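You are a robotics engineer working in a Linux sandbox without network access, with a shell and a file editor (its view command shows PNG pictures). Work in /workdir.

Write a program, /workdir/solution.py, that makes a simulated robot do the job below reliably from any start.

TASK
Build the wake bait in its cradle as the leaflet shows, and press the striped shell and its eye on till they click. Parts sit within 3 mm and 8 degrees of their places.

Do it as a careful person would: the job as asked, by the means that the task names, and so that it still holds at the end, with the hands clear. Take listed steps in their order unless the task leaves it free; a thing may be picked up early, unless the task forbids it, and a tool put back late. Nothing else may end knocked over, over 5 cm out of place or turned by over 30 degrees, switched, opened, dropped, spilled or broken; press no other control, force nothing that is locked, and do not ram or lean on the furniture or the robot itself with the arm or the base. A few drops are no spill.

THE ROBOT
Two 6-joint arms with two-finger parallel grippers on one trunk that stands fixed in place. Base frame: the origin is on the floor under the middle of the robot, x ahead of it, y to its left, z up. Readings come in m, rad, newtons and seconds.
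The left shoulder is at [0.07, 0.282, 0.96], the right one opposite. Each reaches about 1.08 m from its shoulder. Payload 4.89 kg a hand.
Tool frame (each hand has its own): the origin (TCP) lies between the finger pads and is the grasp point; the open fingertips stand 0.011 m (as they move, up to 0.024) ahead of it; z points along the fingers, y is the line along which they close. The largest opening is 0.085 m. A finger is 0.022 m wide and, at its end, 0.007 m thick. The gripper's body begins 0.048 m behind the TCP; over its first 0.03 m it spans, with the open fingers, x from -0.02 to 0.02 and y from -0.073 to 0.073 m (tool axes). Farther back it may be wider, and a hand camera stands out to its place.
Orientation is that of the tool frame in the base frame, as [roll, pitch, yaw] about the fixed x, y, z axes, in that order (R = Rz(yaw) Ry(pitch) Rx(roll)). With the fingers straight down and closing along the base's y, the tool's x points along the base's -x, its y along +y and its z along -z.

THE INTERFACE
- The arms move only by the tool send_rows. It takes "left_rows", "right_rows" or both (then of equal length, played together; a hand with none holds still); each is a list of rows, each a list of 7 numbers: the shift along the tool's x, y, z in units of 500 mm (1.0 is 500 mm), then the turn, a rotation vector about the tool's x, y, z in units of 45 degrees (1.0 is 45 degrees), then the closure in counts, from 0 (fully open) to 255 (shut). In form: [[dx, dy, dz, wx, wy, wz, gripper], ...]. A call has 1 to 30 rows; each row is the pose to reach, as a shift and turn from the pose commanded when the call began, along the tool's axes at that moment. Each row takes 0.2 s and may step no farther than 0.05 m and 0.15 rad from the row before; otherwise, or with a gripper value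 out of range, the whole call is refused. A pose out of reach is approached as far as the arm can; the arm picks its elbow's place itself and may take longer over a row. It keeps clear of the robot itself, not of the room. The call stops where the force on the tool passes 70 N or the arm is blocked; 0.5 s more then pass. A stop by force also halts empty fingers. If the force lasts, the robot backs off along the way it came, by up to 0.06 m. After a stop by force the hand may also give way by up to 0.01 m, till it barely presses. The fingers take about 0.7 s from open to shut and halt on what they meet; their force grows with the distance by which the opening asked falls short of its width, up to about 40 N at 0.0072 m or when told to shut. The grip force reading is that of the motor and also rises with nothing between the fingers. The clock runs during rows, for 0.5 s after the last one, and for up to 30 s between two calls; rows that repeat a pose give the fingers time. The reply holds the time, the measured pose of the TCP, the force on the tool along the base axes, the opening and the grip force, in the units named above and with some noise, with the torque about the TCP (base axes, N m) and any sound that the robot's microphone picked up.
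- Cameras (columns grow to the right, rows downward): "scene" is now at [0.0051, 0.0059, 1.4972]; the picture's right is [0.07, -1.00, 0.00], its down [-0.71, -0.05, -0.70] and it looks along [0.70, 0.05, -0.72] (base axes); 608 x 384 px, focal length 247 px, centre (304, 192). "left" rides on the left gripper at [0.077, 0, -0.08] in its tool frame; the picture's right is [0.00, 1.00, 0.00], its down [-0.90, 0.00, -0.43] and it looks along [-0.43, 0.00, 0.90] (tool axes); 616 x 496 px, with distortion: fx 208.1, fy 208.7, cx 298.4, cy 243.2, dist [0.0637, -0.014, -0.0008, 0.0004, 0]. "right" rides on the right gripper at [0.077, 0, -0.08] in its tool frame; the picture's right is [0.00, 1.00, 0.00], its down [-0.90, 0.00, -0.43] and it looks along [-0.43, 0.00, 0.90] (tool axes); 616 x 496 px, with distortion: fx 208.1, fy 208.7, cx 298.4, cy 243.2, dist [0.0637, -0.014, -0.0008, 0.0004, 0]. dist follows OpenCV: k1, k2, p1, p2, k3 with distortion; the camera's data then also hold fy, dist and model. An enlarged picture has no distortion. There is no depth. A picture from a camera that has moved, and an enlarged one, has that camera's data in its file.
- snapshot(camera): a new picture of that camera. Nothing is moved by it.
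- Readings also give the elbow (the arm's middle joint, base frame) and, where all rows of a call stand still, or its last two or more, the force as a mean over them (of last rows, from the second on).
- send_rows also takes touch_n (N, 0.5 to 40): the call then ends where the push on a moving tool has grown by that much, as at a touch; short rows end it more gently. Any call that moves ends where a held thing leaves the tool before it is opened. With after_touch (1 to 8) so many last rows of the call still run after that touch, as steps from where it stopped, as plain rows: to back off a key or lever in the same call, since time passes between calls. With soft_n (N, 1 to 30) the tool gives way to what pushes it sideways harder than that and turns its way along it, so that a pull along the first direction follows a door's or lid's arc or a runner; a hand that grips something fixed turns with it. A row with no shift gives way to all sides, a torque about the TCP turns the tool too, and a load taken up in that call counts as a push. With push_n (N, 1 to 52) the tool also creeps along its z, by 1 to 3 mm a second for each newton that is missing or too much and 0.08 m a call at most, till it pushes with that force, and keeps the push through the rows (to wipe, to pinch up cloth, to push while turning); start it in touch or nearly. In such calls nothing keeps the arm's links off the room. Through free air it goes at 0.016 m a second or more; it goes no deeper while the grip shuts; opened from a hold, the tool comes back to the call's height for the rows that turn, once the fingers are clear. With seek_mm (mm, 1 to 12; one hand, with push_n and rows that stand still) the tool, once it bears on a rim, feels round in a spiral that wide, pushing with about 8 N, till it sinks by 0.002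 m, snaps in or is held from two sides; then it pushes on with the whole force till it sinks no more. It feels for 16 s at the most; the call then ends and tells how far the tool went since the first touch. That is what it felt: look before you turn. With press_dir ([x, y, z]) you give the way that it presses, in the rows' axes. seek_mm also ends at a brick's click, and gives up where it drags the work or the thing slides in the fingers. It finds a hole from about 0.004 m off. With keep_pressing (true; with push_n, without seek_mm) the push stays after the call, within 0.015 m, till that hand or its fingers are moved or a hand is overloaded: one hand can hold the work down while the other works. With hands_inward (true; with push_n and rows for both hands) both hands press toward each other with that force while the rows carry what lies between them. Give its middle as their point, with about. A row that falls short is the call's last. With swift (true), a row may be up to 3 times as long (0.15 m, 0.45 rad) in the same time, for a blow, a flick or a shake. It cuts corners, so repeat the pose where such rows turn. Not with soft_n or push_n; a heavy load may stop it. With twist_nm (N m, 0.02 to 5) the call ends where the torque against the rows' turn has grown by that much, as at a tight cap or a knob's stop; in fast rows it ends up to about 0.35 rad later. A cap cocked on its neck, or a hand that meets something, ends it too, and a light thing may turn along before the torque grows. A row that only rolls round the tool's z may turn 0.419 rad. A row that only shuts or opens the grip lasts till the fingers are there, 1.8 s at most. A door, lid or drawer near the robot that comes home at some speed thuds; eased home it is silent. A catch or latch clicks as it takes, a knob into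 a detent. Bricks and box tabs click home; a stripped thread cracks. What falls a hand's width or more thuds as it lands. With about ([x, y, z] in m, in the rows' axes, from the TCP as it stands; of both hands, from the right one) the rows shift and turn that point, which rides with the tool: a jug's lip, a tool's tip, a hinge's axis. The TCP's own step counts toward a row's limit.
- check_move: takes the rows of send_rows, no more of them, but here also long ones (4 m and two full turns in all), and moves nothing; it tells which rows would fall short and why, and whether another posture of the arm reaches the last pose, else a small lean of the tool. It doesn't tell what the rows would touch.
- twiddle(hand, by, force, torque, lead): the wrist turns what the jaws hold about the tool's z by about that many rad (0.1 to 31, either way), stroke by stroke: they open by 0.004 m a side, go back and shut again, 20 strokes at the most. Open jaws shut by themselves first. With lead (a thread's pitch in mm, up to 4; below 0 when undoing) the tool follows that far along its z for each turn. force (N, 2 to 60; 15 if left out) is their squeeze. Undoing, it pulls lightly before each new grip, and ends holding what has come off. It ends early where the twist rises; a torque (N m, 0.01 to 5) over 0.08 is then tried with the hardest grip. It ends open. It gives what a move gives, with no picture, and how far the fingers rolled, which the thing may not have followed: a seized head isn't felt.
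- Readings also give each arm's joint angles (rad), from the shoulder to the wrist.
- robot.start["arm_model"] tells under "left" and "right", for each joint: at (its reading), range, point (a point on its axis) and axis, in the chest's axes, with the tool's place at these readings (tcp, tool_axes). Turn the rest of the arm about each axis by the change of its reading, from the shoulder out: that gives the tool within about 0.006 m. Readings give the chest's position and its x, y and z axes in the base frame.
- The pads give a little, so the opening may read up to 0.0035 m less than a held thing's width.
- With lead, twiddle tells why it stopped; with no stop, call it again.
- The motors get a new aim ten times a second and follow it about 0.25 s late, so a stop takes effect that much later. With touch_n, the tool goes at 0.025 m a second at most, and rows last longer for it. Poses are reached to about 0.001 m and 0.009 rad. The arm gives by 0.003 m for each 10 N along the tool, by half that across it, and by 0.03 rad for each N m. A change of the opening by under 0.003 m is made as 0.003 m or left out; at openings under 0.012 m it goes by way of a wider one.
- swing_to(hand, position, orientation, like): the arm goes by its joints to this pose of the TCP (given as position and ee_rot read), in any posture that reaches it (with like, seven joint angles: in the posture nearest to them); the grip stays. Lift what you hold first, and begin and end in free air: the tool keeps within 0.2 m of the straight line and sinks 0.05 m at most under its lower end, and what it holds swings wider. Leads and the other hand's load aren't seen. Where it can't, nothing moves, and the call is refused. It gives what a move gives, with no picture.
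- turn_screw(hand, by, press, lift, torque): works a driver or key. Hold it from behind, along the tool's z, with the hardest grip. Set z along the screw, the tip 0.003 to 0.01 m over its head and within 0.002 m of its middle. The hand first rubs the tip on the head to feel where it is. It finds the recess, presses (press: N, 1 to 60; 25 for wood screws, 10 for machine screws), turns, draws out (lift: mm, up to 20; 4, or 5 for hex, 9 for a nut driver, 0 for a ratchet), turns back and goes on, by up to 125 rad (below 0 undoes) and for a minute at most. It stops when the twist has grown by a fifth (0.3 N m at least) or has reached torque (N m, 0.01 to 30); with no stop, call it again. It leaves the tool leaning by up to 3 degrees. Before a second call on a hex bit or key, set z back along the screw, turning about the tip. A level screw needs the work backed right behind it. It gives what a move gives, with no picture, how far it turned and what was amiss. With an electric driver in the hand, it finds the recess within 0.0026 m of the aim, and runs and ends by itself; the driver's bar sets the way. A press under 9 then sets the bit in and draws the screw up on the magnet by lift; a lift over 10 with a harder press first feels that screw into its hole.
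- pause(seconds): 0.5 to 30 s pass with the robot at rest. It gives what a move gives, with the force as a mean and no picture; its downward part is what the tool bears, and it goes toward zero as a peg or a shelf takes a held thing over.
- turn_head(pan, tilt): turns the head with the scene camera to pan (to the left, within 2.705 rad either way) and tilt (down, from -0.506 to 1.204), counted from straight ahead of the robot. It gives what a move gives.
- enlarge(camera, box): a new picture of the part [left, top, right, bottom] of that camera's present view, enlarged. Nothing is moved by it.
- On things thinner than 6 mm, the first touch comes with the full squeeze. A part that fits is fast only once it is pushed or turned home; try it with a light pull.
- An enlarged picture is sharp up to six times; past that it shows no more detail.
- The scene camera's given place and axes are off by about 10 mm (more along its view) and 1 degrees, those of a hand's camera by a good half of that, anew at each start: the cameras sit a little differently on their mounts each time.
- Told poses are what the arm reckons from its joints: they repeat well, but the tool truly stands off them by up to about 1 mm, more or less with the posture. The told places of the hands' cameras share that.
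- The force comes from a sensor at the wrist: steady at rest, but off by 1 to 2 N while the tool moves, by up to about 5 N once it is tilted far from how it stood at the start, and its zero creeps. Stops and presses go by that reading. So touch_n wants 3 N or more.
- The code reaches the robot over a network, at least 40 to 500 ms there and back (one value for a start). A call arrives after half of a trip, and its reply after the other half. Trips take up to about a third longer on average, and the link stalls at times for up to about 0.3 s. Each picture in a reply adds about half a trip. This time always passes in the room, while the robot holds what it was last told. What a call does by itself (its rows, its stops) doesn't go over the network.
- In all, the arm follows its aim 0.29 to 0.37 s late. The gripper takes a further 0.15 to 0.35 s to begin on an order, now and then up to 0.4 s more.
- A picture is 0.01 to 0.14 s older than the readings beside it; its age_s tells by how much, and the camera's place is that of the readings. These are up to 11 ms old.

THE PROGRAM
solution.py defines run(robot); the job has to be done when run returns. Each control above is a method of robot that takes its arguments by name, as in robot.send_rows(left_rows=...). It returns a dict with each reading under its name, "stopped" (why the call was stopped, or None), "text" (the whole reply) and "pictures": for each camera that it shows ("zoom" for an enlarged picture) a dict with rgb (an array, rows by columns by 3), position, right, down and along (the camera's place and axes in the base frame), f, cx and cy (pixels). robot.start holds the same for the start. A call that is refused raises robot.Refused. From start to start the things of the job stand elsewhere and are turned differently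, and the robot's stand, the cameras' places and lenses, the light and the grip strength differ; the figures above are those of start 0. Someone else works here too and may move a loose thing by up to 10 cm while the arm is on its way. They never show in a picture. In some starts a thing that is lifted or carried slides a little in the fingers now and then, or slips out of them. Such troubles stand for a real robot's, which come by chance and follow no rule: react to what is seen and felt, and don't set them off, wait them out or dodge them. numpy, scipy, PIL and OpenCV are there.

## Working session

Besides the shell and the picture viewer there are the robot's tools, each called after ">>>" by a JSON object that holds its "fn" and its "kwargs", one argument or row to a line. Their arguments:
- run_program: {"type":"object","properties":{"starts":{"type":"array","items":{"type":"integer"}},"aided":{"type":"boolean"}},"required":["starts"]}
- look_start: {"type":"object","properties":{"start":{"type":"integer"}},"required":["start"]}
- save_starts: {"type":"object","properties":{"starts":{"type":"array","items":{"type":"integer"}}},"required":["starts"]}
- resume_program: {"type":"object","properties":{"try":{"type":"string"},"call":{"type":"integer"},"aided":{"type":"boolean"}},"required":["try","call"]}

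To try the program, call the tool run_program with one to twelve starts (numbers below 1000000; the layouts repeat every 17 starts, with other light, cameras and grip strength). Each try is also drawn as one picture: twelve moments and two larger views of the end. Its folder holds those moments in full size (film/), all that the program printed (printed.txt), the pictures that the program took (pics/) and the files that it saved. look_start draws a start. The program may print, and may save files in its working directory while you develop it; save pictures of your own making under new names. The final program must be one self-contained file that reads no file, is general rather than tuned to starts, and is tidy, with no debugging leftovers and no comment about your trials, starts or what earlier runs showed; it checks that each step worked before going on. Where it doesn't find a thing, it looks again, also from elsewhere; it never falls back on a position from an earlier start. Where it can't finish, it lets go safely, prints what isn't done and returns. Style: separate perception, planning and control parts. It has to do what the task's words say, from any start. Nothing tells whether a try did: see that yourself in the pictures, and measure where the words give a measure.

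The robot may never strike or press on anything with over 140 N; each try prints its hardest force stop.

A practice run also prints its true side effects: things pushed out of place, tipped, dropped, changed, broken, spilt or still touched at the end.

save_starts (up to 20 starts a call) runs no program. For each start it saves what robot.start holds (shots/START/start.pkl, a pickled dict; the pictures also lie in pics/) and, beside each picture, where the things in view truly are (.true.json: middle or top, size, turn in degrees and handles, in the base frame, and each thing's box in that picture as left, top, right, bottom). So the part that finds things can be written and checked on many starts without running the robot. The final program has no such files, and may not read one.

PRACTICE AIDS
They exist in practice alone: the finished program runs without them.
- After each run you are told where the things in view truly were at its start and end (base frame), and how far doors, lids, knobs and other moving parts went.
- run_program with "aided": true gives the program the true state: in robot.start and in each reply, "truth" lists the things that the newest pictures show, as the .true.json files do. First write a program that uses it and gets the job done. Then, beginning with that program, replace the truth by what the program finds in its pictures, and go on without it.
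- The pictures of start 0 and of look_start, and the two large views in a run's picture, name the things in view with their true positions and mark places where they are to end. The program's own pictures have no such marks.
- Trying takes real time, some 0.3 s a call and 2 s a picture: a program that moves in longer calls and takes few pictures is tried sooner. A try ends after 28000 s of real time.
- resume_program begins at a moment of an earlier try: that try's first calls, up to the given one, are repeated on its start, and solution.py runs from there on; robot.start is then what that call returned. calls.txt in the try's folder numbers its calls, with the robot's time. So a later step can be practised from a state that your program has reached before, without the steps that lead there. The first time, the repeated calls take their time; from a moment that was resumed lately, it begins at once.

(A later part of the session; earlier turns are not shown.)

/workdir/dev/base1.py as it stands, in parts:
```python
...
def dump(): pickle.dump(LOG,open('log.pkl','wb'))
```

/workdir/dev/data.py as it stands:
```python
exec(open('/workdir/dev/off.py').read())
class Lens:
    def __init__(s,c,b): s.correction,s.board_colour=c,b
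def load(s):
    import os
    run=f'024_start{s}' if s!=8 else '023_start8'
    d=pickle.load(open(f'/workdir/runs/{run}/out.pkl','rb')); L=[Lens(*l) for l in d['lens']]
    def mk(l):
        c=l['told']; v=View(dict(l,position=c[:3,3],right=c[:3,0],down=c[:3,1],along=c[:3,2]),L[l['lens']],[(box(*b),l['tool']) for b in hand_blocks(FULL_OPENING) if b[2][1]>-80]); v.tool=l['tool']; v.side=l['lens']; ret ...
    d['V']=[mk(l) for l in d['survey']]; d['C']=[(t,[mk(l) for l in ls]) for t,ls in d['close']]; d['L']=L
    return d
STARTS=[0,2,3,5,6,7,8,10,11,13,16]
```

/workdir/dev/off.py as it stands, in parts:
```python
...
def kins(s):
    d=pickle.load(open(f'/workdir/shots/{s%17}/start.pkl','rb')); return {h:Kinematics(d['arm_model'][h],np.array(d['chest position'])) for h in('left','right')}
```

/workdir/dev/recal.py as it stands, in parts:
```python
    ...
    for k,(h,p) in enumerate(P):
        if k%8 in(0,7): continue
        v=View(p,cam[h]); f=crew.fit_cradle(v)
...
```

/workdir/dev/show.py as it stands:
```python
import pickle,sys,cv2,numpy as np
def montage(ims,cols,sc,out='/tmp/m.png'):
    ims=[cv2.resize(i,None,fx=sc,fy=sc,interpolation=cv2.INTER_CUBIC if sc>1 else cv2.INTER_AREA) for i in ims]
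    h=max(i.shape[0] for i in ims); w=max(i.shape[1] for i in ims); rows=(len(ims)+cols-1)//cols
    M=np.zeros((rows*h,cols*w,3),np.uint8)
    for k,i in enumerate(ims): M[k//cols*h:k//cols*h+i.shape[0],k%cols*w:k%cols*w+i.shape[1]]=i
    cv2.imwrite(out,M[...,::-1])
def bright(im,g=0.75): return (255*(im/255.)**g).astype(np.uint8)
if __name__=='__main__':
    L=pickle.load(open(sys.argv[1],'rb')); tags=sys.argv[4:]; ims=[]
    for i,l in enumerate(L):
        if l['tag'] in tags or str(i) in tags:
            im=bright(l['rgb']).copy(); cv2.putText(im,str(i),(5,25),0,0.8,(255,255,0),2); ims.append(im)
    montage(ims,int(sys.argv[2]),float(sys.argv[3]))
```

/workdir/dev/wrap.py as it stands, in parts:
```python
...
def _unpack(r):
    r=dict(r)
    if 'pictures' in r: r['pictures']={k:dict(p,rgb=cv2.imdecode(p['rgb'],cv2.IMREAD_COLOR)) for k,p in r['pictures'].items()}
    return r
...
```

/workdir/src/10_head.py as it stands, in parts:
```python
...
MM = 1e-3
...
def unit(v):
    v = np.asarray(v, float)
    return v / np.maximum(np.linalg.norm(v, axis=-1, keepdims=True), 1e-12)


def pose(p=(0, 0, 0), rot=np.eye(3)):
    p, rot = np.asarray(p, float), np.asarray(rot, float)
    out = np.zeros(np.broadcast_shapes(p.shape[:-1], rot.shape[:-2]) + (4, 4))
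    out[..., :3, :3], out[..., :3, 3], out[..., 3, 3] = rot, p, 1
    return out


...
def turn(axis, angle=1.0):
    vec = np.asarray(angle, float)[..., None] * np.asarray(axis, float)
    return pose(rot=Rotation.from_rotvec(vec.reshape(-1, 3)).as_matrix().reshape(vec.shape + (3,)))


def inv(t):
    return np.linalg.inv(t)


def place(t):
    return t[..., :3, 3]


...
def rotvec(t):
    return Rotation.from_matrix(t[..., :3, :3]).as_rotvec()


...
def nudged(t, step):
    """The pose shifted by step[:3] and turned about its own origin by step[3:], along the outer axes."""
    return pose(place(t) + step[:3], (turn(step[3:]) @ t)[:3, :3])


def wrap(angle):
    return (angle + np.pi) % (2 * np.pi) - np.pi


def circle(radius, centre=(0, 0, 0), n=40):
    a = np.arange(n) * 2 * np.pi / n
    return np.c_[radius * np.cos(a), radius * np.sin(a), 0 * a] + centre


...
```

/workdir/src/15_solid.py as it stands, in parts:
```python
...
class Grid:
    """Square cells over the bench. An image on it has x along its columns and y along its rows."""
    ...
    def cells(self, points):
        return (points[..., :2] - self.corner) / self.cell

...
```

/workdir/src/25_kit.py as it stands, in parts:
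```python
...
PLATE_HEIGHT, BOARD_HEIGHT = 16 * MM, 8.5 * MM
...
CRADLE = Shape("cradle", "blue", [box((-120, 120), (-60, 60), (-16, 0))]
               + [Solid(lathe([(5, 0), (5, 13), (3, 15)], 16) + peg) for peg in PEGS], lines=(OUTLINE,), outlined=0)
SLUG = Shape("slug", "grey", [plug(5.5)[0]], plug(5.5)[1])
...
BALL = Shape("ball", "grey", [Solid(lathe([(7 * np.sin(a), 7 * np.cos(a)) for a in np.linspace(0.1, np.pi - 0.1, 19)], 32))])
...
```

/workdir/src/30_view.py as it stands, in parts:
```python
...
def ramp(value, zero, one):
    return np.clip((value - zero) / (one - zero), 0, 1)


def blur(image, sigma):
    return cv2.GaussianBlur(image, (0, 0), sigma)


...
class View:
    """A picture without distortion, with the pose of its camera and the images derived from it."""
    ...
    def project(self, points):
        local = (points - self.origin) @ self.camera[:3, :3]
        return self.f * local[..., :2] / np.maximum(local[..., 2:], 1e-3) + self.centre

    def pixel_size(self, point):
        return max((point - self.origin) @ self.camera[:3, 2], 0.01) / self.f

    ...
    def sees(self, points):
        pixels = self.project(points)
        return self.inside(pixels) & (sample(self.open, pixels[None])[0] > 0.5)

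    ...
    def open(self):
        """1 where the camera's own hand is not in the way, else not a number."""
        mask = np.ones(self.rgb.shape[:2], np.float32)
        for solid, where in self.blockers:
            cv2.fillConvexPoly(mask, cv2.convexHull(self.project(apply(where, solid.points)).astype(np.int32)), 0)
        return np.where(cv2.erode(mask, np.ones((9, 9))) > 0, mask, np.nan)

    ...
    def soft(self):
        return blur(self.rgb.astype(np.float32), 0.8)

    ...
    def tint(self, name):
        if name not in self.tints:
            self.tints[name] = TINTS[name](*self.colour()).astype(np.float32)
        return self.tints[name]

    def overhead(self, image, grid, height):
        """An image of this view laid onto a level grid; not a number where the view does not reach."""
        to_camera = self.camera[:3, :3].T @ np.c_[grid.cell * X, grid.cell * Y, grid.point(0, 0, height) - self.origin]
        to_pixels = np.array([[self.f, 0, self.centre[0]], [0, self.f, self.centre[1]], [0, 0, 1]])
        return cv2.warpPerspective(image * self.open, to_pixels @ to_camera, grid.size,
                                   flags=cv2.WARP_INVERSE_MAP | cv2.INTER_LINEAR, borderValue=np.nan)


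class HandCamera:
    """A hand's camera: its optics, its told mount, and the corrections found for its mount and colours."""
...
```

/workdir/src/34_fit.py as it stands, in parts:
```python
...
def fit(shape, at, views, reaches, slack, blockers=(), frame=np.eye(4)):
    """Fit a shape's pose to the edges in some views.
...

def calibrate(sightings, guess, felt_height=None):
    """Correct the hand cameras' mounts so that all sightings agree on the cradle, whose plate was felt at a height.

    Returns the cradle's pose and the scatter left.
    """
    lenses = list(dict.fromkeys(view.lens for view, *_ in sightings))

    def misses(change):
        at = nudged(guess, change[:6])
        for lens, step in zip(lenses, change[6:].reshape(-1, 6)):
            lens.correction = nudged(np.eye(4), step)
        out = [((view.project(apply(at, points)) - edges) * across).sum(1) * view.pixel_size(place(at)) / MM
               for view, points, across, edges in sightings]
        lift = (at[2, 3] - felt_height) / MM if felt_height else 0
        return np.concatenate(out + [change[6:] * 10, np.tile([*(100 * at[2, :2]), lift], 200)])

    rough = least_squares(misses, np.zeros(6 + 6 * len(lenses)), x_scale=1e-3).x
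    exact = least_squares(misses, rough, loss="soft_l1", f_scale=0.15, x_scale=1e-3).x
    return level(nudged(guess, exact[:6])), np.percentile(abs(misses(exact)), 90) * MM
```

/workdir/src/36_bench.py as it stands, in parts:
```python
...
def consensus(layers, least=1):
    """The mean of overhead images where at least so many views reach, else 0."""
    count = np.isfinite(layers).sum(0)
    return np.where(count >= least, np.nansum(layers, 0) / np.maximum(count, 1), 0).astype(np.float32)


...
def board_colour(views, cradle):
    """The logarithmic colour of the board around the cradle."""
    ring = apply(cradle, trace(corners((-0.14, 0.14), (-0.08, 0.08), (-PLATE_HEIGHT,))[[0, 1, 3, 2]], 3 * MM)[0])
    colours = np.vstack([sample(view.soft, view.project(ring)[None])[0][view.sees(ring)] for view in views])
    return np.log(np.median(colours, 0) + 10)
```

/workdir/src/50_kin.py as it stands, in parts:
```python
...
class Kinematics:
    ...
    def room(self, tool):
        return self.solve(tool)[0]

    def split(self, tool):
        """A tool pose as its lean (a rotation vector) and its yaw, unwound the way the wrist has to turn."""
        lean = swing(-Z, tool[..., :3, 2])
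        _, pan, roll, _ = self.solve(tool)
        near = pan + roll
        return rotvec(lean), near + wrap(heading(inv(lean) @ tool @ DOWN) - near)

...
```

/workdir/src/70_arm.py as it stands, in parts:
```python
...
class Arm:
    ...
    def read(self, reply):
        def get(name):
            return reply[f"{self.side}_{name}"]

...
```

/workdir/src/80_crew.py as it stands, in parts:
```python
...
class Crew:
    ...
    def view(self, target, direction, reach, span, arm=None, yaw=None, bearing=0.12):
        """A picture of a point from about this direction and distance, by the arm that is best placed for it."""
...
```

```bash
cd /workdir; cat > /tmp/a.py <<'E'
exec(open('/workdir/dev/data.py').read()); exec(open('/workdir/dev/wrap.py').read())
R=pickle.load(open('/workdir/dev/recal.pkl','rb'))
for s in (3,5,16,0):
    run=f'024_start{s}' if s!=8 else '023_start8'
    d=load(s); st,log=pickle.load(open(f'/workdir/runs/{run}/tape.pkl','rb')); st=_unpack(st)
    c=np.array(st['chest position']); cam={h:HandCamera(st['pictures'][h],pose(st['arm_model'][h]['tcp']+c,np.transpose(st['arm_model'][h]['tool_axes']))) for h in('left','right')}
    for cc,co in zip(cam.values(),R[s][1]): cc.correction=co
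    I=[i for i,(n,kw,r) in enumerate(log) if n=='enlarge' and kw['camera']!='scene'][:16]; C=R[s][0]
    print(s)
    for k,i in enumerate(I):
        if k%8 in(7,): continue
        h=log[i][1]['camera']; p=_unpack(log[i][2])['pictures']['zoom']; r=log[i-1][2]
        T=pose(r[h+'_position'],Rotation.from_euler('xyz',r[h+'_ee_rot']).as_matrix())
        v=View(p,cam[h]); f=fit(CRADLE,C,[v],(3,1.5,.8),(20,20,20,3,3,10)); e=inv(T@cam[h].told_mount)@v.told
        print('  ',h[0],k,(place(f.pose)-place(C))*1e3,np.degrees(rotvec(f.pose@inv(C))),'%.2f'%f.support,'drift',place(e)*1e3,np.degrees(rotvec(e)),'room %.0f'%(1e3*kins(s)[h].room(T)),p.get('age_s'))
E
python3 /tmp/a.py
```

```text
3
   l 0 [-0.14  0.22  0.2 ] [-0.06  0.15 -0.02] 1.00 drift [-0.07 -0.11 -0.11] [-0.03 -0.03  0.03] room 56 0.033
   l 1 [0.02 0.21 0.09] [-0.15  0.13 -0.03] 1.00 drift [-0.17 -0.2   0.07] [-0.05 -0.03  0.03] room 77 0.038
   l 2 [-0.25  0.55  0.23] [ 0.07  0.   -0.09] 1.00 drift [-0.21 -0.11 -0.11] [ 0.03 -0.04  0.  ] room 77 0.046
   l 3 [-0.13 -0.61 -0.08] [ 0.11 -0.08 -0.1 ] 1.00 drift [-0.89  0.26  0.16] [-0.    0.07  0.01] room 54 0.029
   l 4 [-0.41  2.09 -0.13] [-0.53 -0.08 -0.05] 1.00 drift [0.56 0.15 0.17] [-0.03 -0.05  0.  ] room 93 0.053
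   l 5 [-1.46  0.71 -0.71] [-0.06  0.13 -0.09] 1.00 drift [0.72 0.77 0.21] [ 0.09 -0.13 -0.01] room 28 0.04
   l 6 [-1.05 -0.4   0.46] [ 0.01 -0.11 -0.1 ] 1.00 drift [-0.54  0.83 -0.09] [ 0.06 -0.06 -0.09] room 54 0.055
   r 8 [0.24 0.39 0.19] [-0.34 -0.01  0.05] 1.00 drift [-0.27  0.85  0.46] [-0.03  0.01  0.03] room 41 0.053
   r 9 [ 0.23 -0.21  0.21] [-0.12  0.08  0.08] 1.00 drift [-0.43  0.74  0.41] [0.04 0.02 0.06] room 38 0.05
   r 10 [ 0.15 -0.    0.26] [0.04 0.18 0.06] 1.00 drift [-0.19 -0.07 -0.11] [ 0.03  0.04 -0.02] room 75 0.035
   r 11 [-0.18 -0.5   0.13] [0.16 0.11 0.13] 1.00 drift [ 0.39  0.18 -0.38] [-0.01 -0.05  0.02] room 56 0.051
   r 12 [0.12 0.76 0.35] [-0.5   0.03  0.12] 1.00 drift [0.28 1.38 0.71] [ 0.07 -0.06  0.  ] room 93 0.042
   r 13 [0.79 0.19 0.09] [-0.24 -0.24 -0.08] 1.00 drift [1.16 1.22 0.47] [ 0.07 -0.1  -0.07] room 40 0.051
   r 14 [ 0.69 -0.49  0.05] [-0.21  0.01 -0.15] 1.00 drift [ 1.4  -0.26  0.34] [-0.06 -0.09 -0.04] room 29 0.055
5
   l 0 [-0.44 -0.18 -0.33] [0.36 0.19 0.06] 1.00 drift [-0.18 -0.1  -0.36] [ 0.15 -0.03  0.01] room 40 0.047
   l 1 [-0.1  -0.35 -0.41] [ 0.37 -0.01  0.03] 1.00 drift [-0.09 -0.27  0.  ] [-0.01  0.01  0.01] room 31 0.044
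   l 2 [ 0.21 -0.1  -0.41] [ 0.22 -0.12  0.11] 1.00 drift [0.32 0.25 0.28] [-0.02  0.04  0.03] room 78 0.027
   l 3 [ 0.02 -0.67  0.38] [0.21 0.2  0.07] 1.00 drift [-0.09  0.18  0.29] [ 0.02 -0.01 -0.02] room 54 0.02
   l 4 [-0.07 -0.11 -0.2 ] [ 0.51 -0.03  0.05] 1.00 drift [-0.41 -0.63 -0.59] [0.16 0.09 0.06] room 93 0.039
   l 5 [-0.31  0.03  0.08] [-0.51  0.14 -0.12] 1.00 drift [ 0.45 -1.04 -0.36] [0.17 0.14 0.03] room 33 0.033
   l 6 [-0.    0.05 -0.77] [ 0.19 -0.5   0.02] 1.00 drift [ 0.41 -0.08  0.11] [-0.12  0.05 -0.03] room 52 0.046
   r 8 [ 0.95  0.18 -0.53] [ 0.3  0.  -0.1] 0.99 drift [ 0.4  -0.71 -0.09] [-0.08  0.13  0.05] room 34 0.049
   r 9 [ 0.1   0.45 -0.67] [ 0.22 -0.03 -0.01] 1.00 drift [ 0.38 -0.61 -0.2 ] [-0.09  0.12 -0.01] room 36 0.034
   r 10 [ 0.62 -0.25  0.12] [ 0.34 -0.22  0.13] 1.00 drift [-0.92  0.07 -0.05] [ 0.04 -0.05  0.  ] room 75 0.042
   r 11 [ 0.29  0.04 -0.79] [ 0.37 -0.37 -0.03] 1.00 drift [-0.48 -0.06  0.05] [ 0.04 -0.   -0.09] room 55 0.038
   r 12 [ 0.02  0.79 -0.6 ] [ 0.14 -0.1   0.03] 1.00 drift [ 0.37 -0.67 -0.51] [-0.09  0.14  0.06] room 54 0.044
   r 13 [ 1.04  1.15 -0.04] [-0.73  0.   -0.13] 1.00 drift [ 0.2  -1.18 -0.41] [-0.03  0.24  0.01] room 38 0.025
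   r 14 [-0.16  0.68 -0.21] [-0.01 -0.29  0.2 ] 1.00 drift [ 0.29 -0.61 -0.15] [-0.04  0.08  0.04] room 34 0.03
16
   l 0 [ 0.54 -0.42 -0.09] [ 0.54 -0.11  0.04] 1.00 drift [0.68 0.79 0.25] [ 0.05 -0.13 -0.02] room 34 0.025
   l 1 [-0.12 -0.66  0.21] [ 0.59 -0.12  0.07] 1.00 drift [0.42 0.54 0.05] [-0.03 -0.11 -0.07] room 41 0.033
   l 2 [ 0.52  0.02 -0.15] [-0.07  0.31  0.1 ] 1.00 drift [-0.22  0.26  0.12] [0.01 0.01 0.01] room 77 0.014
   l 3 [-0.13 -0.19  0.23] [-0.23  0.28 -0.06] 1.00 drift [-1.08  0.32 -0.05] [0.04 0.06 0.07] room 55 0.032
   l 4 [-0.06 -0.5  -0.  ] [ 0.63 -0.13  0.06] 1.00 drift [0.6  0.93 0.57] [ 0.06 -0.16 -0.04] room 63 0.044
   l 5 [ 0.99 -0.37  0.14] [ 0.53 -0.28  0.37] 1.00 drift [-0.22  1.08 -0.1 ] [ 0.14 -0.1   0.12] room 26 0.04
   l 6 [0.11 0.7  0.11] [-0.1  -0.27  0.03] 1.00 drift [0.43 0.23 0.04] [-0.03 -0.05  0.01] room 27 0.019
   r 8 [-0.7   0.17 -0.04] [ 0.54  0.08 -0.03] 1.00 drift [-0.4   1.19  0.32] [ 0.21  0.01 -0.02] room 27 0.036
   r 9 [-0.27 -0.43  0.18] [ 0.72 -0.01 -0.06] 1.00 drift [-0.51  1.07  0.38] [ 0.18 -0.09  0.05] room 44 0.027
   r 10 [-0.41 -0.41  0.43] [ 0.17  0.06 -0.01] 1.00 drift [ 0.34 -0.33 -0.24] [ 0.01 -0.09  0.04] room 77 0.036
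   r 11 [-0.13  0.5   0.18] [0.17 0.09 0.15] 1.00 drift [ 0.61 -0.13 -0.58] [ 0.01 -0.02 -0.15] room 55 0.032
   r 12 [ 0.05 -0.36  0.26] [ 0.67 -0.01 -0.04] 1.00 drift [-0.13  1.07  0.53] [0.14 0.01 0.01] room 47 0.037
   r 13 [-0.05  0.53  0.36] [-0.23 -0.08 -0.04] 1.00 drift [ 1.17  0.2  -0.17] [ 0.05 -0.17  0.03] room 39 0.04
   r 14 [-0.16 -0.25  0.42] [ 0.4  -0.24  0.05] 1.00 drift [-0.36  0.48  0.63] [0.07 0.06 0.07] room 40 0.03
0
   l 0 [ 0.5   0.18 -0.71] [ 0.08  0.26 -0.05] 1.00 drift [-0.73  0.47  0.15] [0.02 0.04 0.02] room 36 0.054
   l 1 [ 0.43 -0.02 -0.68] [ 0.01  0.35 -0.03] 1.00 drift [-0.26  0.3  -0.04] [-0.01  0.06  0.03] room 38 0.028
   l 2 [ 0.3   0.07 -0.39] [ 0.   -0.11 -0.01] 1.00 drift [-0.17 -0.4   0.08] [0.01 0.01 0.  ] room 75 0.045
   l 3 [ 0.36 -0.64  0.02] [-0.06 -0.07  0.01] 1.00 drift [-0.61  0.06 -0.77] [ 0.05  0.01 -0.02] room 56 0.03
   l 4 [ 0.1  -0.19 -0.41] [ 0.17  0.21 -0.02] 1.00 drift [-1.06  0.69  0.2 ] [-0.09  0.01 -0.02] room 93 0.035
   l 5 [ 0.05 -0.14 -0.33] [-0.19  0.04 -0.03] 1.00 drift [-0.44 -0.26 -0.43] [ 0.03 -0.02 -0.03] room 47 0.028
   l 6 [ 0.48  0.23 -0.37] [0.13 0.12 0.05] 1.00 drift [-0.3   0.16 -0.  ] [0.05 0.01 0.06] room 35 0.042
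   r 8 [ 0.99  0.14 -1.39] [-0.04  0.23  0.  ] 1.00 drift [-0.34  0.22  0.07] [0.02 0.03 0.01] room 43 0.032
   r 9 [ 0.53  0.04 -1.42] [0.13 0.35 0.02] 1.00 drift [-0.24  0.18 -0.06] [ 0.01  0.04 -0.01] room 79 0.053
   r 10 [ 0.06 -0.08 -0.55] [ 0.14 -0.26  0.06] 1.00 drift [-0.09  0.27  0.05] [-0.05 -0.04  0.02] room 76 0.049
   r 11 [ 0.26  0.7  -0.64] [ 0.32 -0.06 -0.04] 1.00 drift [-0.03  0.57  0.2 ] [-0.03 -0.01 -0.01] room 55 0.044
   r 12 [-0.98  0.24 -1.35] [ 0.18  0.28 -0.01] 1.00 drift [-1.68 -0.31 -0.12] [-0.04 -0.07 -0.05] room 93 0.036
   r 13 [-0.05  0.54 -0.9 ] [0.42 0.06 0.01] 1.00 drift [0.27 0.38 0.39] [-0.05 -0.02 -0.03] room 80 0.042
   r 14 [-0.2  -0.43 -0.67] [ 0.05 -0.17  0.05] 1.00 drift [-0.58  0.25 -0.7 ] [-0.07  0.02  0.02] room 55 0.031
```

```bash
cd /workdir; cat > /tmp/a.py <<'E'
exec(open('/workdir/dev/data.py').read()); exec(open('/workdir/dev/wrap.py').read())
R=pickle.load(open('/workdir/dev/recal.pkl','rb')); D={}
for s in STARTS:
    run=f'024_start{s}' if s!=8 else '023_start8'
    d=load(s); st,log=pickle.load(open(f'/workdir/runs/{run}/tape.pkl','rb')); st=_unpack(st)
    c=np.array(st['chest position']); cam={h:HandCamera(st['pictures'][h],pose(st['arm_model'][h]['tcp']+c,np.transpose(st['arm_model'][h]['tool_axes']))) for h in('left','right')}
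    for cc,co in zip(cam.values(),R[s][1]): cc.correction=co
    I=[i for i,(n,kw,r) in enumerate(log) if n=='enlarge' and kw['camera']!='scene'][:16]; C=R[s][0]; D[s]=[]
    for k,i in enumerate(I):
        if k%8 in(7,): continue
        h=log[i][1]['camera']; p=_unpack(log[i][2])['pictures']['zoom']; r=log[i-1][2]
        T=pose(r[h+'_position'],Rotation.from_euler('xyz',r[h+'_ee_rot']).as_matrix())
        v=View(p,cam[h]); f=fit(CRADLE,C,[v],(3,1.5,.8),(20,20,20,3,3,10))
        D[s].append(dict(h=h,T=T,told=v.told,rel=inv(v.camera)@f.pose,mount=cam[h].told_mount,C=C,q=np.array(r[h+'_joint angles']),cam=v.camera,model=st['arm_model'][h],chest=c,keys=list(log[i][2].keys())))
pickle.dump(D,open('/workdir/dev/caldata.pkl','wb')); print(D[0][0]['keys'],D[0][0]['q'],D[0][0]['T'],D[0][0]['told'])
E
python3 /tmp/a.py
cat > /tmp/b.py <<'E'
exec(open('/workdir/dev/off.py').read())
D=pickle.load(open('/workdir/dev/caldata.pkl','rb'))
def fk(l):
    m=l['model']; T=np.eye(4)
    for q,a,p,ax in zip(l['q'],m['at'],m['point'],m['axis']):
        T=T@pose(p)@turn(unit(ax),q-a)@pose(-np.array(p))
    return pose(l['chest'])@T@pose(m['tcp'],np.transpose(m['tool_axes']))
def solve(L,tool):
    def res(x):
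        C=nudged(L[0]['C'],x[:6]); o=[]
        for l in L:
            P=tool(l)@l['mount']@nudged(np.eye(4),x[6:12] if l['h']=='left' else x[12:])@l['rel']
            o.append(np.r_[(place(P)-place(C))*1e3,rotvec(P@inv(C))*70])
        return np.ravel(o)
    r=least_squares(res,np.zeros(18),x_scale=1e-3); o=r.fun.reshape(-1,6); return np.sqrt((o**2).mean(0)),place(nudged(L[0]['C'],r.x[:6]))[2]
for k in(0,0.5,1,1.5,-0.5,'fk'):
    def tool(l):
        if k=='fk': return fk(l)
        A=l['told']@inv(l['mount']); e=inv(A)@l['T']; return A@pose(k*place(e),turn(k*rotvec(e))[:3,:3])
    o=[solve(L,tool) for L in D.values()]; print(k,np.mean([a for a,b in o],0),np.array([b for a,b in o])*1e3)
E
python3 /tmp/b.py
```

```text
['stopped', 'text', '1.87 times; it has an f, cx and cy of its own', 'truth', 'pictures'] [0.38 0.88 0.   0.59 1.47 1.57 1.15] [[-0.71 -0.7  -0.    0.77]
 [-0.7   0.71  0.   -0.  ]
 [-0.    0.   -1.    1.03]
 [ 0.    0.    0.    1.  ]] [[-0.7   0.64  0.3   0.72]
 [ 0.71  0.63  0.31 -0.06]
 [ 0.    0.43 -0.9   1.11]
 [ 0.    0.    0.    1.  ]]
0 [0.287 0.28  0.206 0.228 0.184 0.066] [765.555 765.872 764.937 765.719 765.366 765.647 764.75  765.698 765.903 764.654 765.872]
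0.5 [0.273 0.267 0.191 0.232 0.177 0.069] [765.431 765.898 765.024 765.551 765.266 765.491 764.617 765.653 765.887 764.51  765.627]
1 [0.302 0.301 0.206 0.24  0.177 0.078] [765.308 765.926 765.11  765.385 765.166 765.337 764.484 765.609 765.872 764.366 765.381]
1.5 [0.359 0.369 0.249 0.251 0.182 0.092] [765.186 765.953 765.197 765.22  765.068 765.183 764.351 765.565 765.857 764.224 765.134]
-0.5 [0.343 0.338 0.248 0.228 0.196 0.071] [765.679 765.846 764.851 765.889 765.468 765.803 764.885 765.744 765.92  764.8   766.118]
fk [0.482 0.481 0.508 0.254 0.198 0.1  ] [766.47  765.635 765.184 764.767 764.484 765.485 765.662 765.632 764.891 765.559 765.756]
```

```bash
cd /workdir; sed -i 's/^    out\[s\]=.*/    C,sc=calibrate(S,d["cradle"]); out[s]=(C,[c.correction for c in cam.values()])/; s/if k%8 in(0,7)/if k%8 in(7,)/' dev/recal.py; python3 dev/recal.py >/dev/null
python3 - <<'E'
p='/workdir/dev/data.py'; s=open(p).read()
s=s.replace("    def mk(l):","    R=pickle.load(open('/workdir/dev/recal.pkl','rb'))[s]; d['cradle']=R[0]\n    for l,c in zip(L,R[1]): l.correction=c\n    def mk(l):")
open(p,'w').write(s)
E
cat > /tmp/a.py <<'E'
exec(open('/workdir/dev/data.py').read())
for s in STARTS:
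    d=load(s); print(s,'cradle',place(d['cradle'])*1e3)
    for t,V in d['C']:
        if 'ball' in t['name'] and 'slug' not in t['name'] or 'slug' in t['name'] and not t.get('tilt'):
            f=fit(SLUG if 'slug' in t['name'] else BALL,pose(t['centre']),V,(4,2,1,0.6),(5,5,5,1,1,1)); print('    ',t['name'],[v.side for v in V],(place(f.pose)-t['centre'])*1e3,'z %.2f'%(f.pose[2,3]*1e3),'%.2f'%f.support)
E
python3 /tmp/a.py
```

```text
0 cradle [709.947 -49.56  766.264]
     rattle ball [0, 0, 0] [ 0.234  0.023 -0.246] z 766.75 0.76
     ballast slug [0, 0, 0] [0.202 0.392 0.72 ] z 758.72 0.78
     ballast slug [0, 0, 0] [0.458 0.439 0.247] z 749.25 0.78
2 cradle [785.644  24.169 765.673]
     ballast slug [1, 1, 1] [-0.334 -0.584 -0.196] z 757.80 0.69
     ballast slug [0, 0, 0] [-0.076 -1.121  0.213] z 758.21 0.72
     ballast slug [0, 0, 0] [-0.008 -0.669  0.747] z 758.75 0.58
3 cradle [716.571  51.245 765.429]
     rattle ball [1, 0, 0] [-0.856 -0.899  0.013] z 767.01 0.67
     ballast slug [0, 0, 0] [-1.397 -1.305  0.433] z 758.43 0.68
     ballast slug [0, 0, 0] [-1.158 -1.604  0.007] z 749.01 0.72
5 cradle [786.539  73.699 765.226]
     ballast slug [0, 0, 0] [ 0.492 -0.955 -0.316] z 757.68 0.57
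     ballast slug [0, 0, 0] [ 0.185 -1.333  0.414] z 758.41 0.65
     ballast slug [0, 0, 0] [ 0.184 -1.541  0.456] z 758.46 0.77
6 cradle [785.067  24.531 765.319]
     rattle ball [1, 0, 0] [-0.702 -0.82  -0.678] z 766.32 0.66
     ballast slug [0, 0, 0] [-0.647 -0.484 -0.18 ] z 757.82 0.75
     ballast slug [0, 0, 0] [-0.897 -0.459 -0.278] z 757.72 0.83
     ballast slug [0, 0, 0] [-0.592 -0.361 -0.23 ] z 757.77 0.76
7 cradle [735.092  25.032 765.732]
     ballast slug [1, 1, 1] [-0.767  0.181  0.437] z 758.44 0.55
     ballast slug [0, 0, 0] [-0.58  -0.248  0.421] z 749.42 0.77
8 cradle [785.365 124.107 764.401]
     rattle ball [0, 0, 0] [-0.549 -0.658 -1.372] z 765.63 0.57
     ballast slug [0, 0, 0] [-1.124 -0.846 -0.799] z 757.20 0.70
10 cradle [735.624  74.292 765.878]
     ballast slug [0, 0, 0] [-0.12  -0.683  0.38 ] z 758.38 0.62
     ballast slug [0, 0, 0] [-0.53  -1.053  0.372] z 758.37 0.79
     ballast slug [0, 0, 0] [-0.691 -1.111  0.631] z 758.63 0.54
11 cradle [736.433  74.417 765.059]
     ballast slug [1, 1, 1] [ 0.555 -0.341 -0.182] z 757.82 0.71
     ballast slug [1, 1, 1] [ 0.735  0.384 -0.009] z 757.99 0.77
     ballast slug [0, 0, 0] [ 0.116 -0.957  0.151] z 758.15 0.76
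13 cradle [735.121  24.623 764.808]
     ballast slug [1, 1, 1] [-0.842 -0.701 -0.023] z 757.98 0.84
     ballast slug [1, 1, 1] [-1.035 -0.958  0.117] z 758.12 0.70
     ballast slug [0, 0, 0] [-0.388 -0.012 -1.201] z 756.80 0.66
16 cradle [835.24   25.528 766.426]
     ballast slug [1, 1, 1] [-1.47   1.373 -0.28 ] z 757.72 0.70
     ballast slug [1, 1, 1] [-0.853 -0.211 -0.171] z 757.83 0.58
     ballast slug [1, 1, 1] [-1.794 -0.57  -1.096] z 756.90 0.62
```

```bash
cd /workdir; sed -i 's/lines=(OUTLINE,), outlined=0)/lines=(OUTLINE + 0.6 * MM * Z,), outlined=0)/' src/25_kit.py; python3 - <<'E'
p='src/34_fit.py'; s=open(p).read()
s=s.replace('def calibrate(sightings, guess, felt_height=None):','def calibrate(sightings, guess):').replace("agree on the cradle, whose plate was felt at a height.\n\n    Returns the cradle's pose and the scatter left.\n    \"\"\"","agree on a level cradle; returns its pose and the scatter left.\"\"\"")
s=s.replace("        lift = (at[2, 3] - felt_height) / MM if felt_height else 0\n","").replace("np.tile([*(100 * at[2, :2]), lift], 200)","1500 * at[2, :2]")
open(p,'w').write(s)
p='dev/recal.py'; s=open(p).read()
s='\n'.join(l for l in s.split('\n') if "'   felt'" not in l); open(p,'w').write(s)
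E
python3 dev/recal.py | cut -c1-60
cat > /tmp/a.py <<'E'
exec(open('/workdir/dev/data.py').read()); import warnings; warnings.simplefilter('ignore')
ims=[]
for s in map(int,sys.argv[1:]):
    d=load(s); C=d['cradle']; g=Grid(place(C)+[0.06,0,0],(0.3,0.42),1*MM); z=C[2,3]-PLATE_HEIGHT
    lay=np.array([np.dstack([v.overhead(v.soft[...,c]*90/np.exp(v.lens.board_colour[c]),g,z) for c in range(3)]) for v in d['V']])
    m=np.nan_to_num(np.nanmedian(lay,0)).clip(0,255).astype(np.uint8); ims.append(np.ascontiguousarray(m[::-1,::-1].transpose(1,0,2)))
montage(ims,2,0.95)
E
python3 /tmp/a.py 0 3 5 16
```

```text
0 free  [710.   -49.56 765.67] 0.27 ['[5.07 1.33 9.53] rpy [
2 free  [785.64  24.17 765.08] 0.20 ['[1.88 0.1  2.26] rpy [
3 free  [716.57  51.24 764.85] 1.03 ['[ 5.21  4.41 -0.59] rp
5 free  [786.54  73.73 764.63] 0.73 ['[1.35 5.64 0.73] rpy [
6 free  [785.07  24.54 764.72] 0.29 ['[ 2.95 -3.99  7.45] rp
7 free  [735.09  25.03 765.13] 0.33 ['[-1.55  0.97 -6.93] rp
8 free  [785.37 124.09 763.79] 0.61 ['[-2.37 -1.02 -7.9 ] rp
10 free  [735.63  74.29 765.27] 0.26 ['[ 2.57  2.06 -0.94] r
11 free  [736.43  74.42 764.46] 0.31 ['[-3.23  3.35 -7.17] r
13 free  [735.12  24.62 764.21] 0.27 ['[ 8.19 -9.15 -1.01] r
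16 free  [835.24  25.51 765.82] 0.37 ['[-0.31  0.78 -2.19] r
```

View /tmp/m.png

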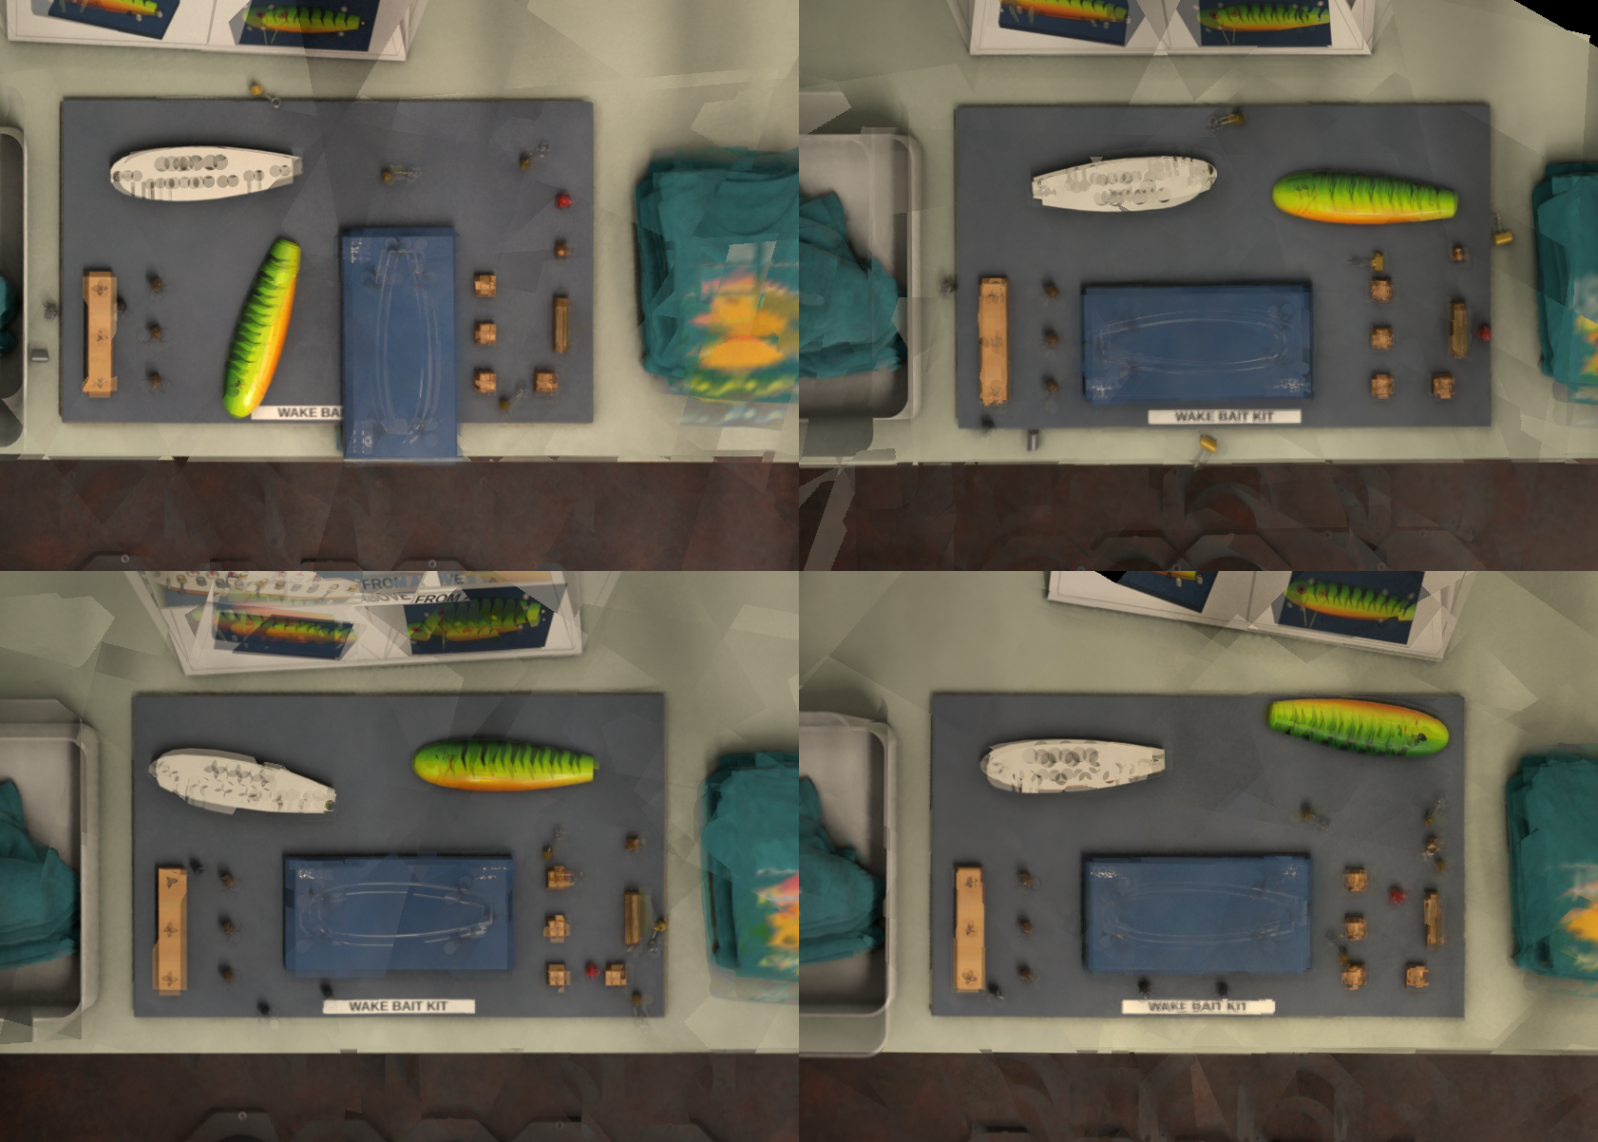

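```bash
cd /workdir; cat > /tmp/a.py <<'E'
exec(open('/workdir/dev/data.py').read())
ims=[]
for s in STARTS:
    d=load(s)
    for t in d['truth']:
        if sys.argv[1] in t['name']:
            c=np.array(t['centre']); V=sorted([v for v in d['V'] if v.sees(c[None])[0]],key=lambda v:np.linalg.norm(v.origin-c))
            for v in (V+V+V)[:4]:
                u=v.project(c); im=cv2.resize(cv2.getRectSubPix(bright(v.rgb),(56,56),(float(u[0]),float(u[1]))),None,fx=2,fy=2,interpolation=cv2.INTER_CUBIC); cv2.putText(im,f'{s}:{len(V)}',(2,12),0,0.45,(255,255,0)); ims.append(im)
montage(ims,12,1)
E
python3 /tmp/a.py slug
```

```text
(no output)
```

View /tmp/m.png

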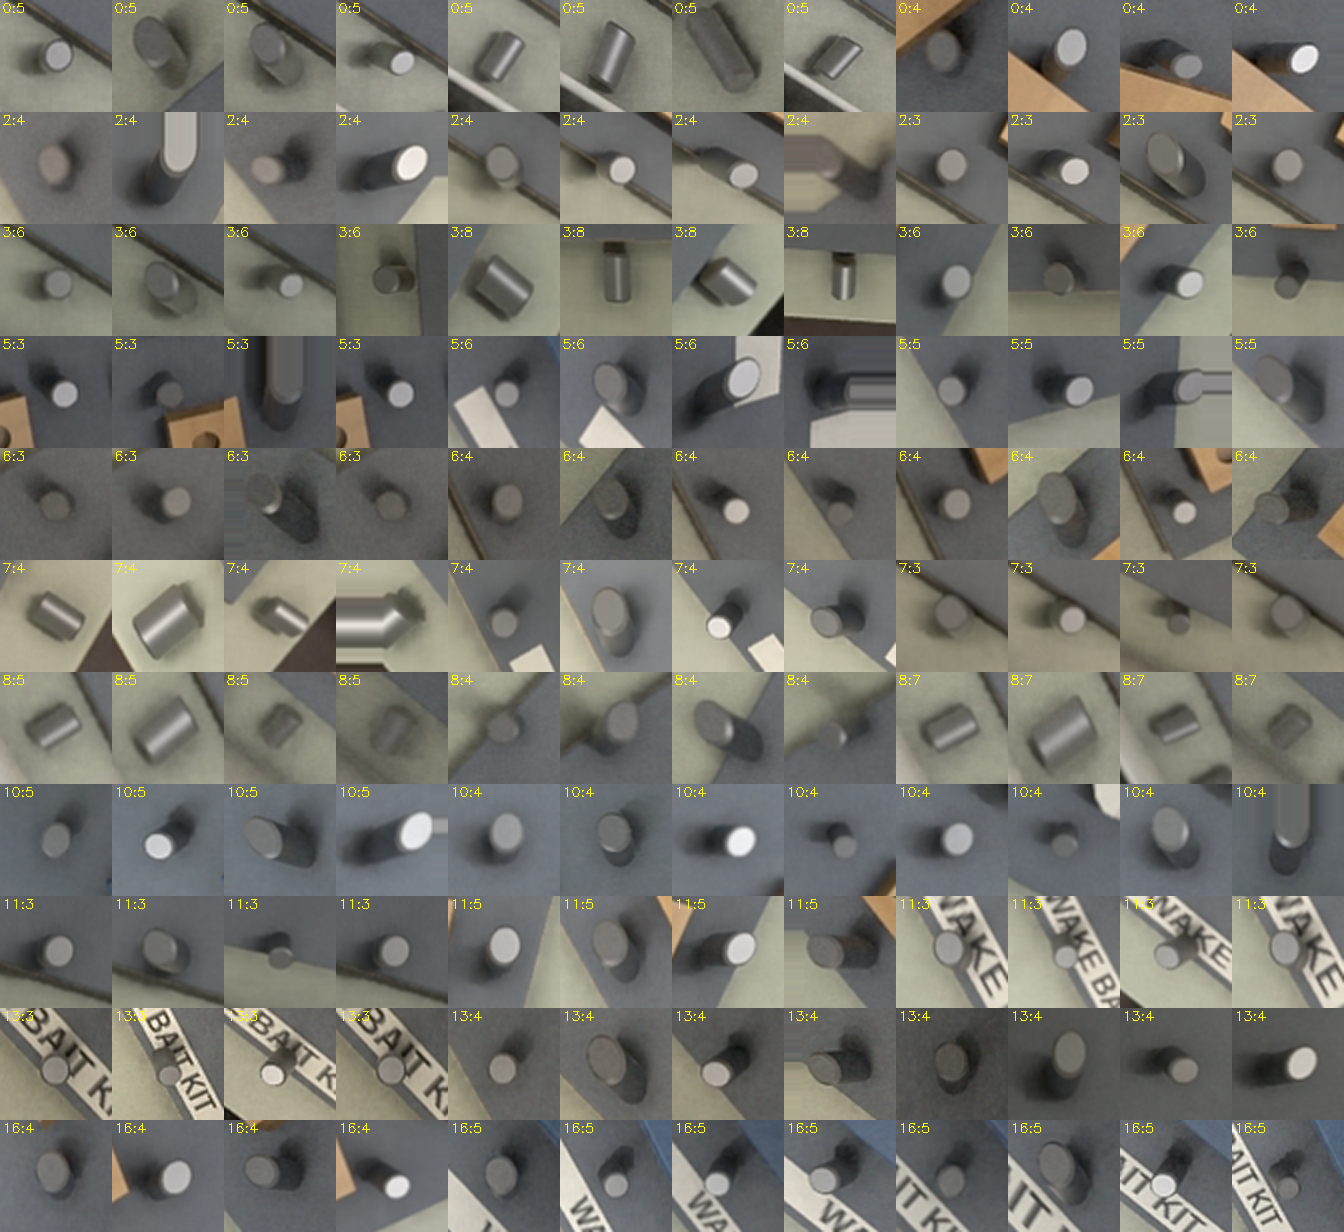

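```bash
cd /workdir; cat > /tmp/a.py <<'E'
exec(open('/workdir/dev/data.py').read())
def oddness(view,point):
    sc=view.pixel_size(point)/MM
    small=cv2.resize(view.rgb,None,fx=sc,fy=sc,interpolation=cv2.INTER_AREA)
    usual=cv2.resize(cv2.medianBlur(small,31),view.rgb.shape[1::-1])
    return ramp(np.linalg.norm(np.log((view.soft+10)/(usual+10.0)),axis=2),0.1,0.35).astype(np.float32)
ims=[]
for s in map(int,sys.argv[1:]):
    d=load(s); C=d['cradle']; g=Grid(place(C)+[0.06,0,0],(0.3,0.42),1.5*MM); z=C[2,3]-PLATE_HEIGHT-BOARD_HEIGHT; t=time.time()
    O=[oddness(v,v.origin*[1,1,0]+z*Z) for v in d['V']]; M=[]
    for name in('brass','lime','grey'):
        cues=[o*(np.maximum(v.tint('red'),v.tint(name)) if name=='brass' else v.tint(name)) for o,v in zip(O,d['V'])]
        M.append(np.max([blur(consensus([v.overhead(c,g,z+h) for v,c in zip(d['V'],cues)],2),2) for h in np.arange(6,32,4)*MM],0))
    print(time.time()-t)
    m=(np.dstack(M)*255).astype(np.uint8); m=cv2.resize(m,None,fx=1.5,fy=1.5)
    for t in d['truth']:
        if any(k in t['name'] for k in('slug','hanger','eye','lip','ball')): cv2.circle(m,tuple((g.cells(np.array(t['centre']))*1.5).astype(int)),16,(255,255,255))
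    ims.append(np.ascontiguousarray(m[::-1,::-1].transpose(1,0,2)))
montage(ims,2,0.95)
E
python3 /tmp/a.py 0 6 8 13
```

```text
1.2925069332122803
1.114184856414795
1.146765947341919
1.1226298809051514
```

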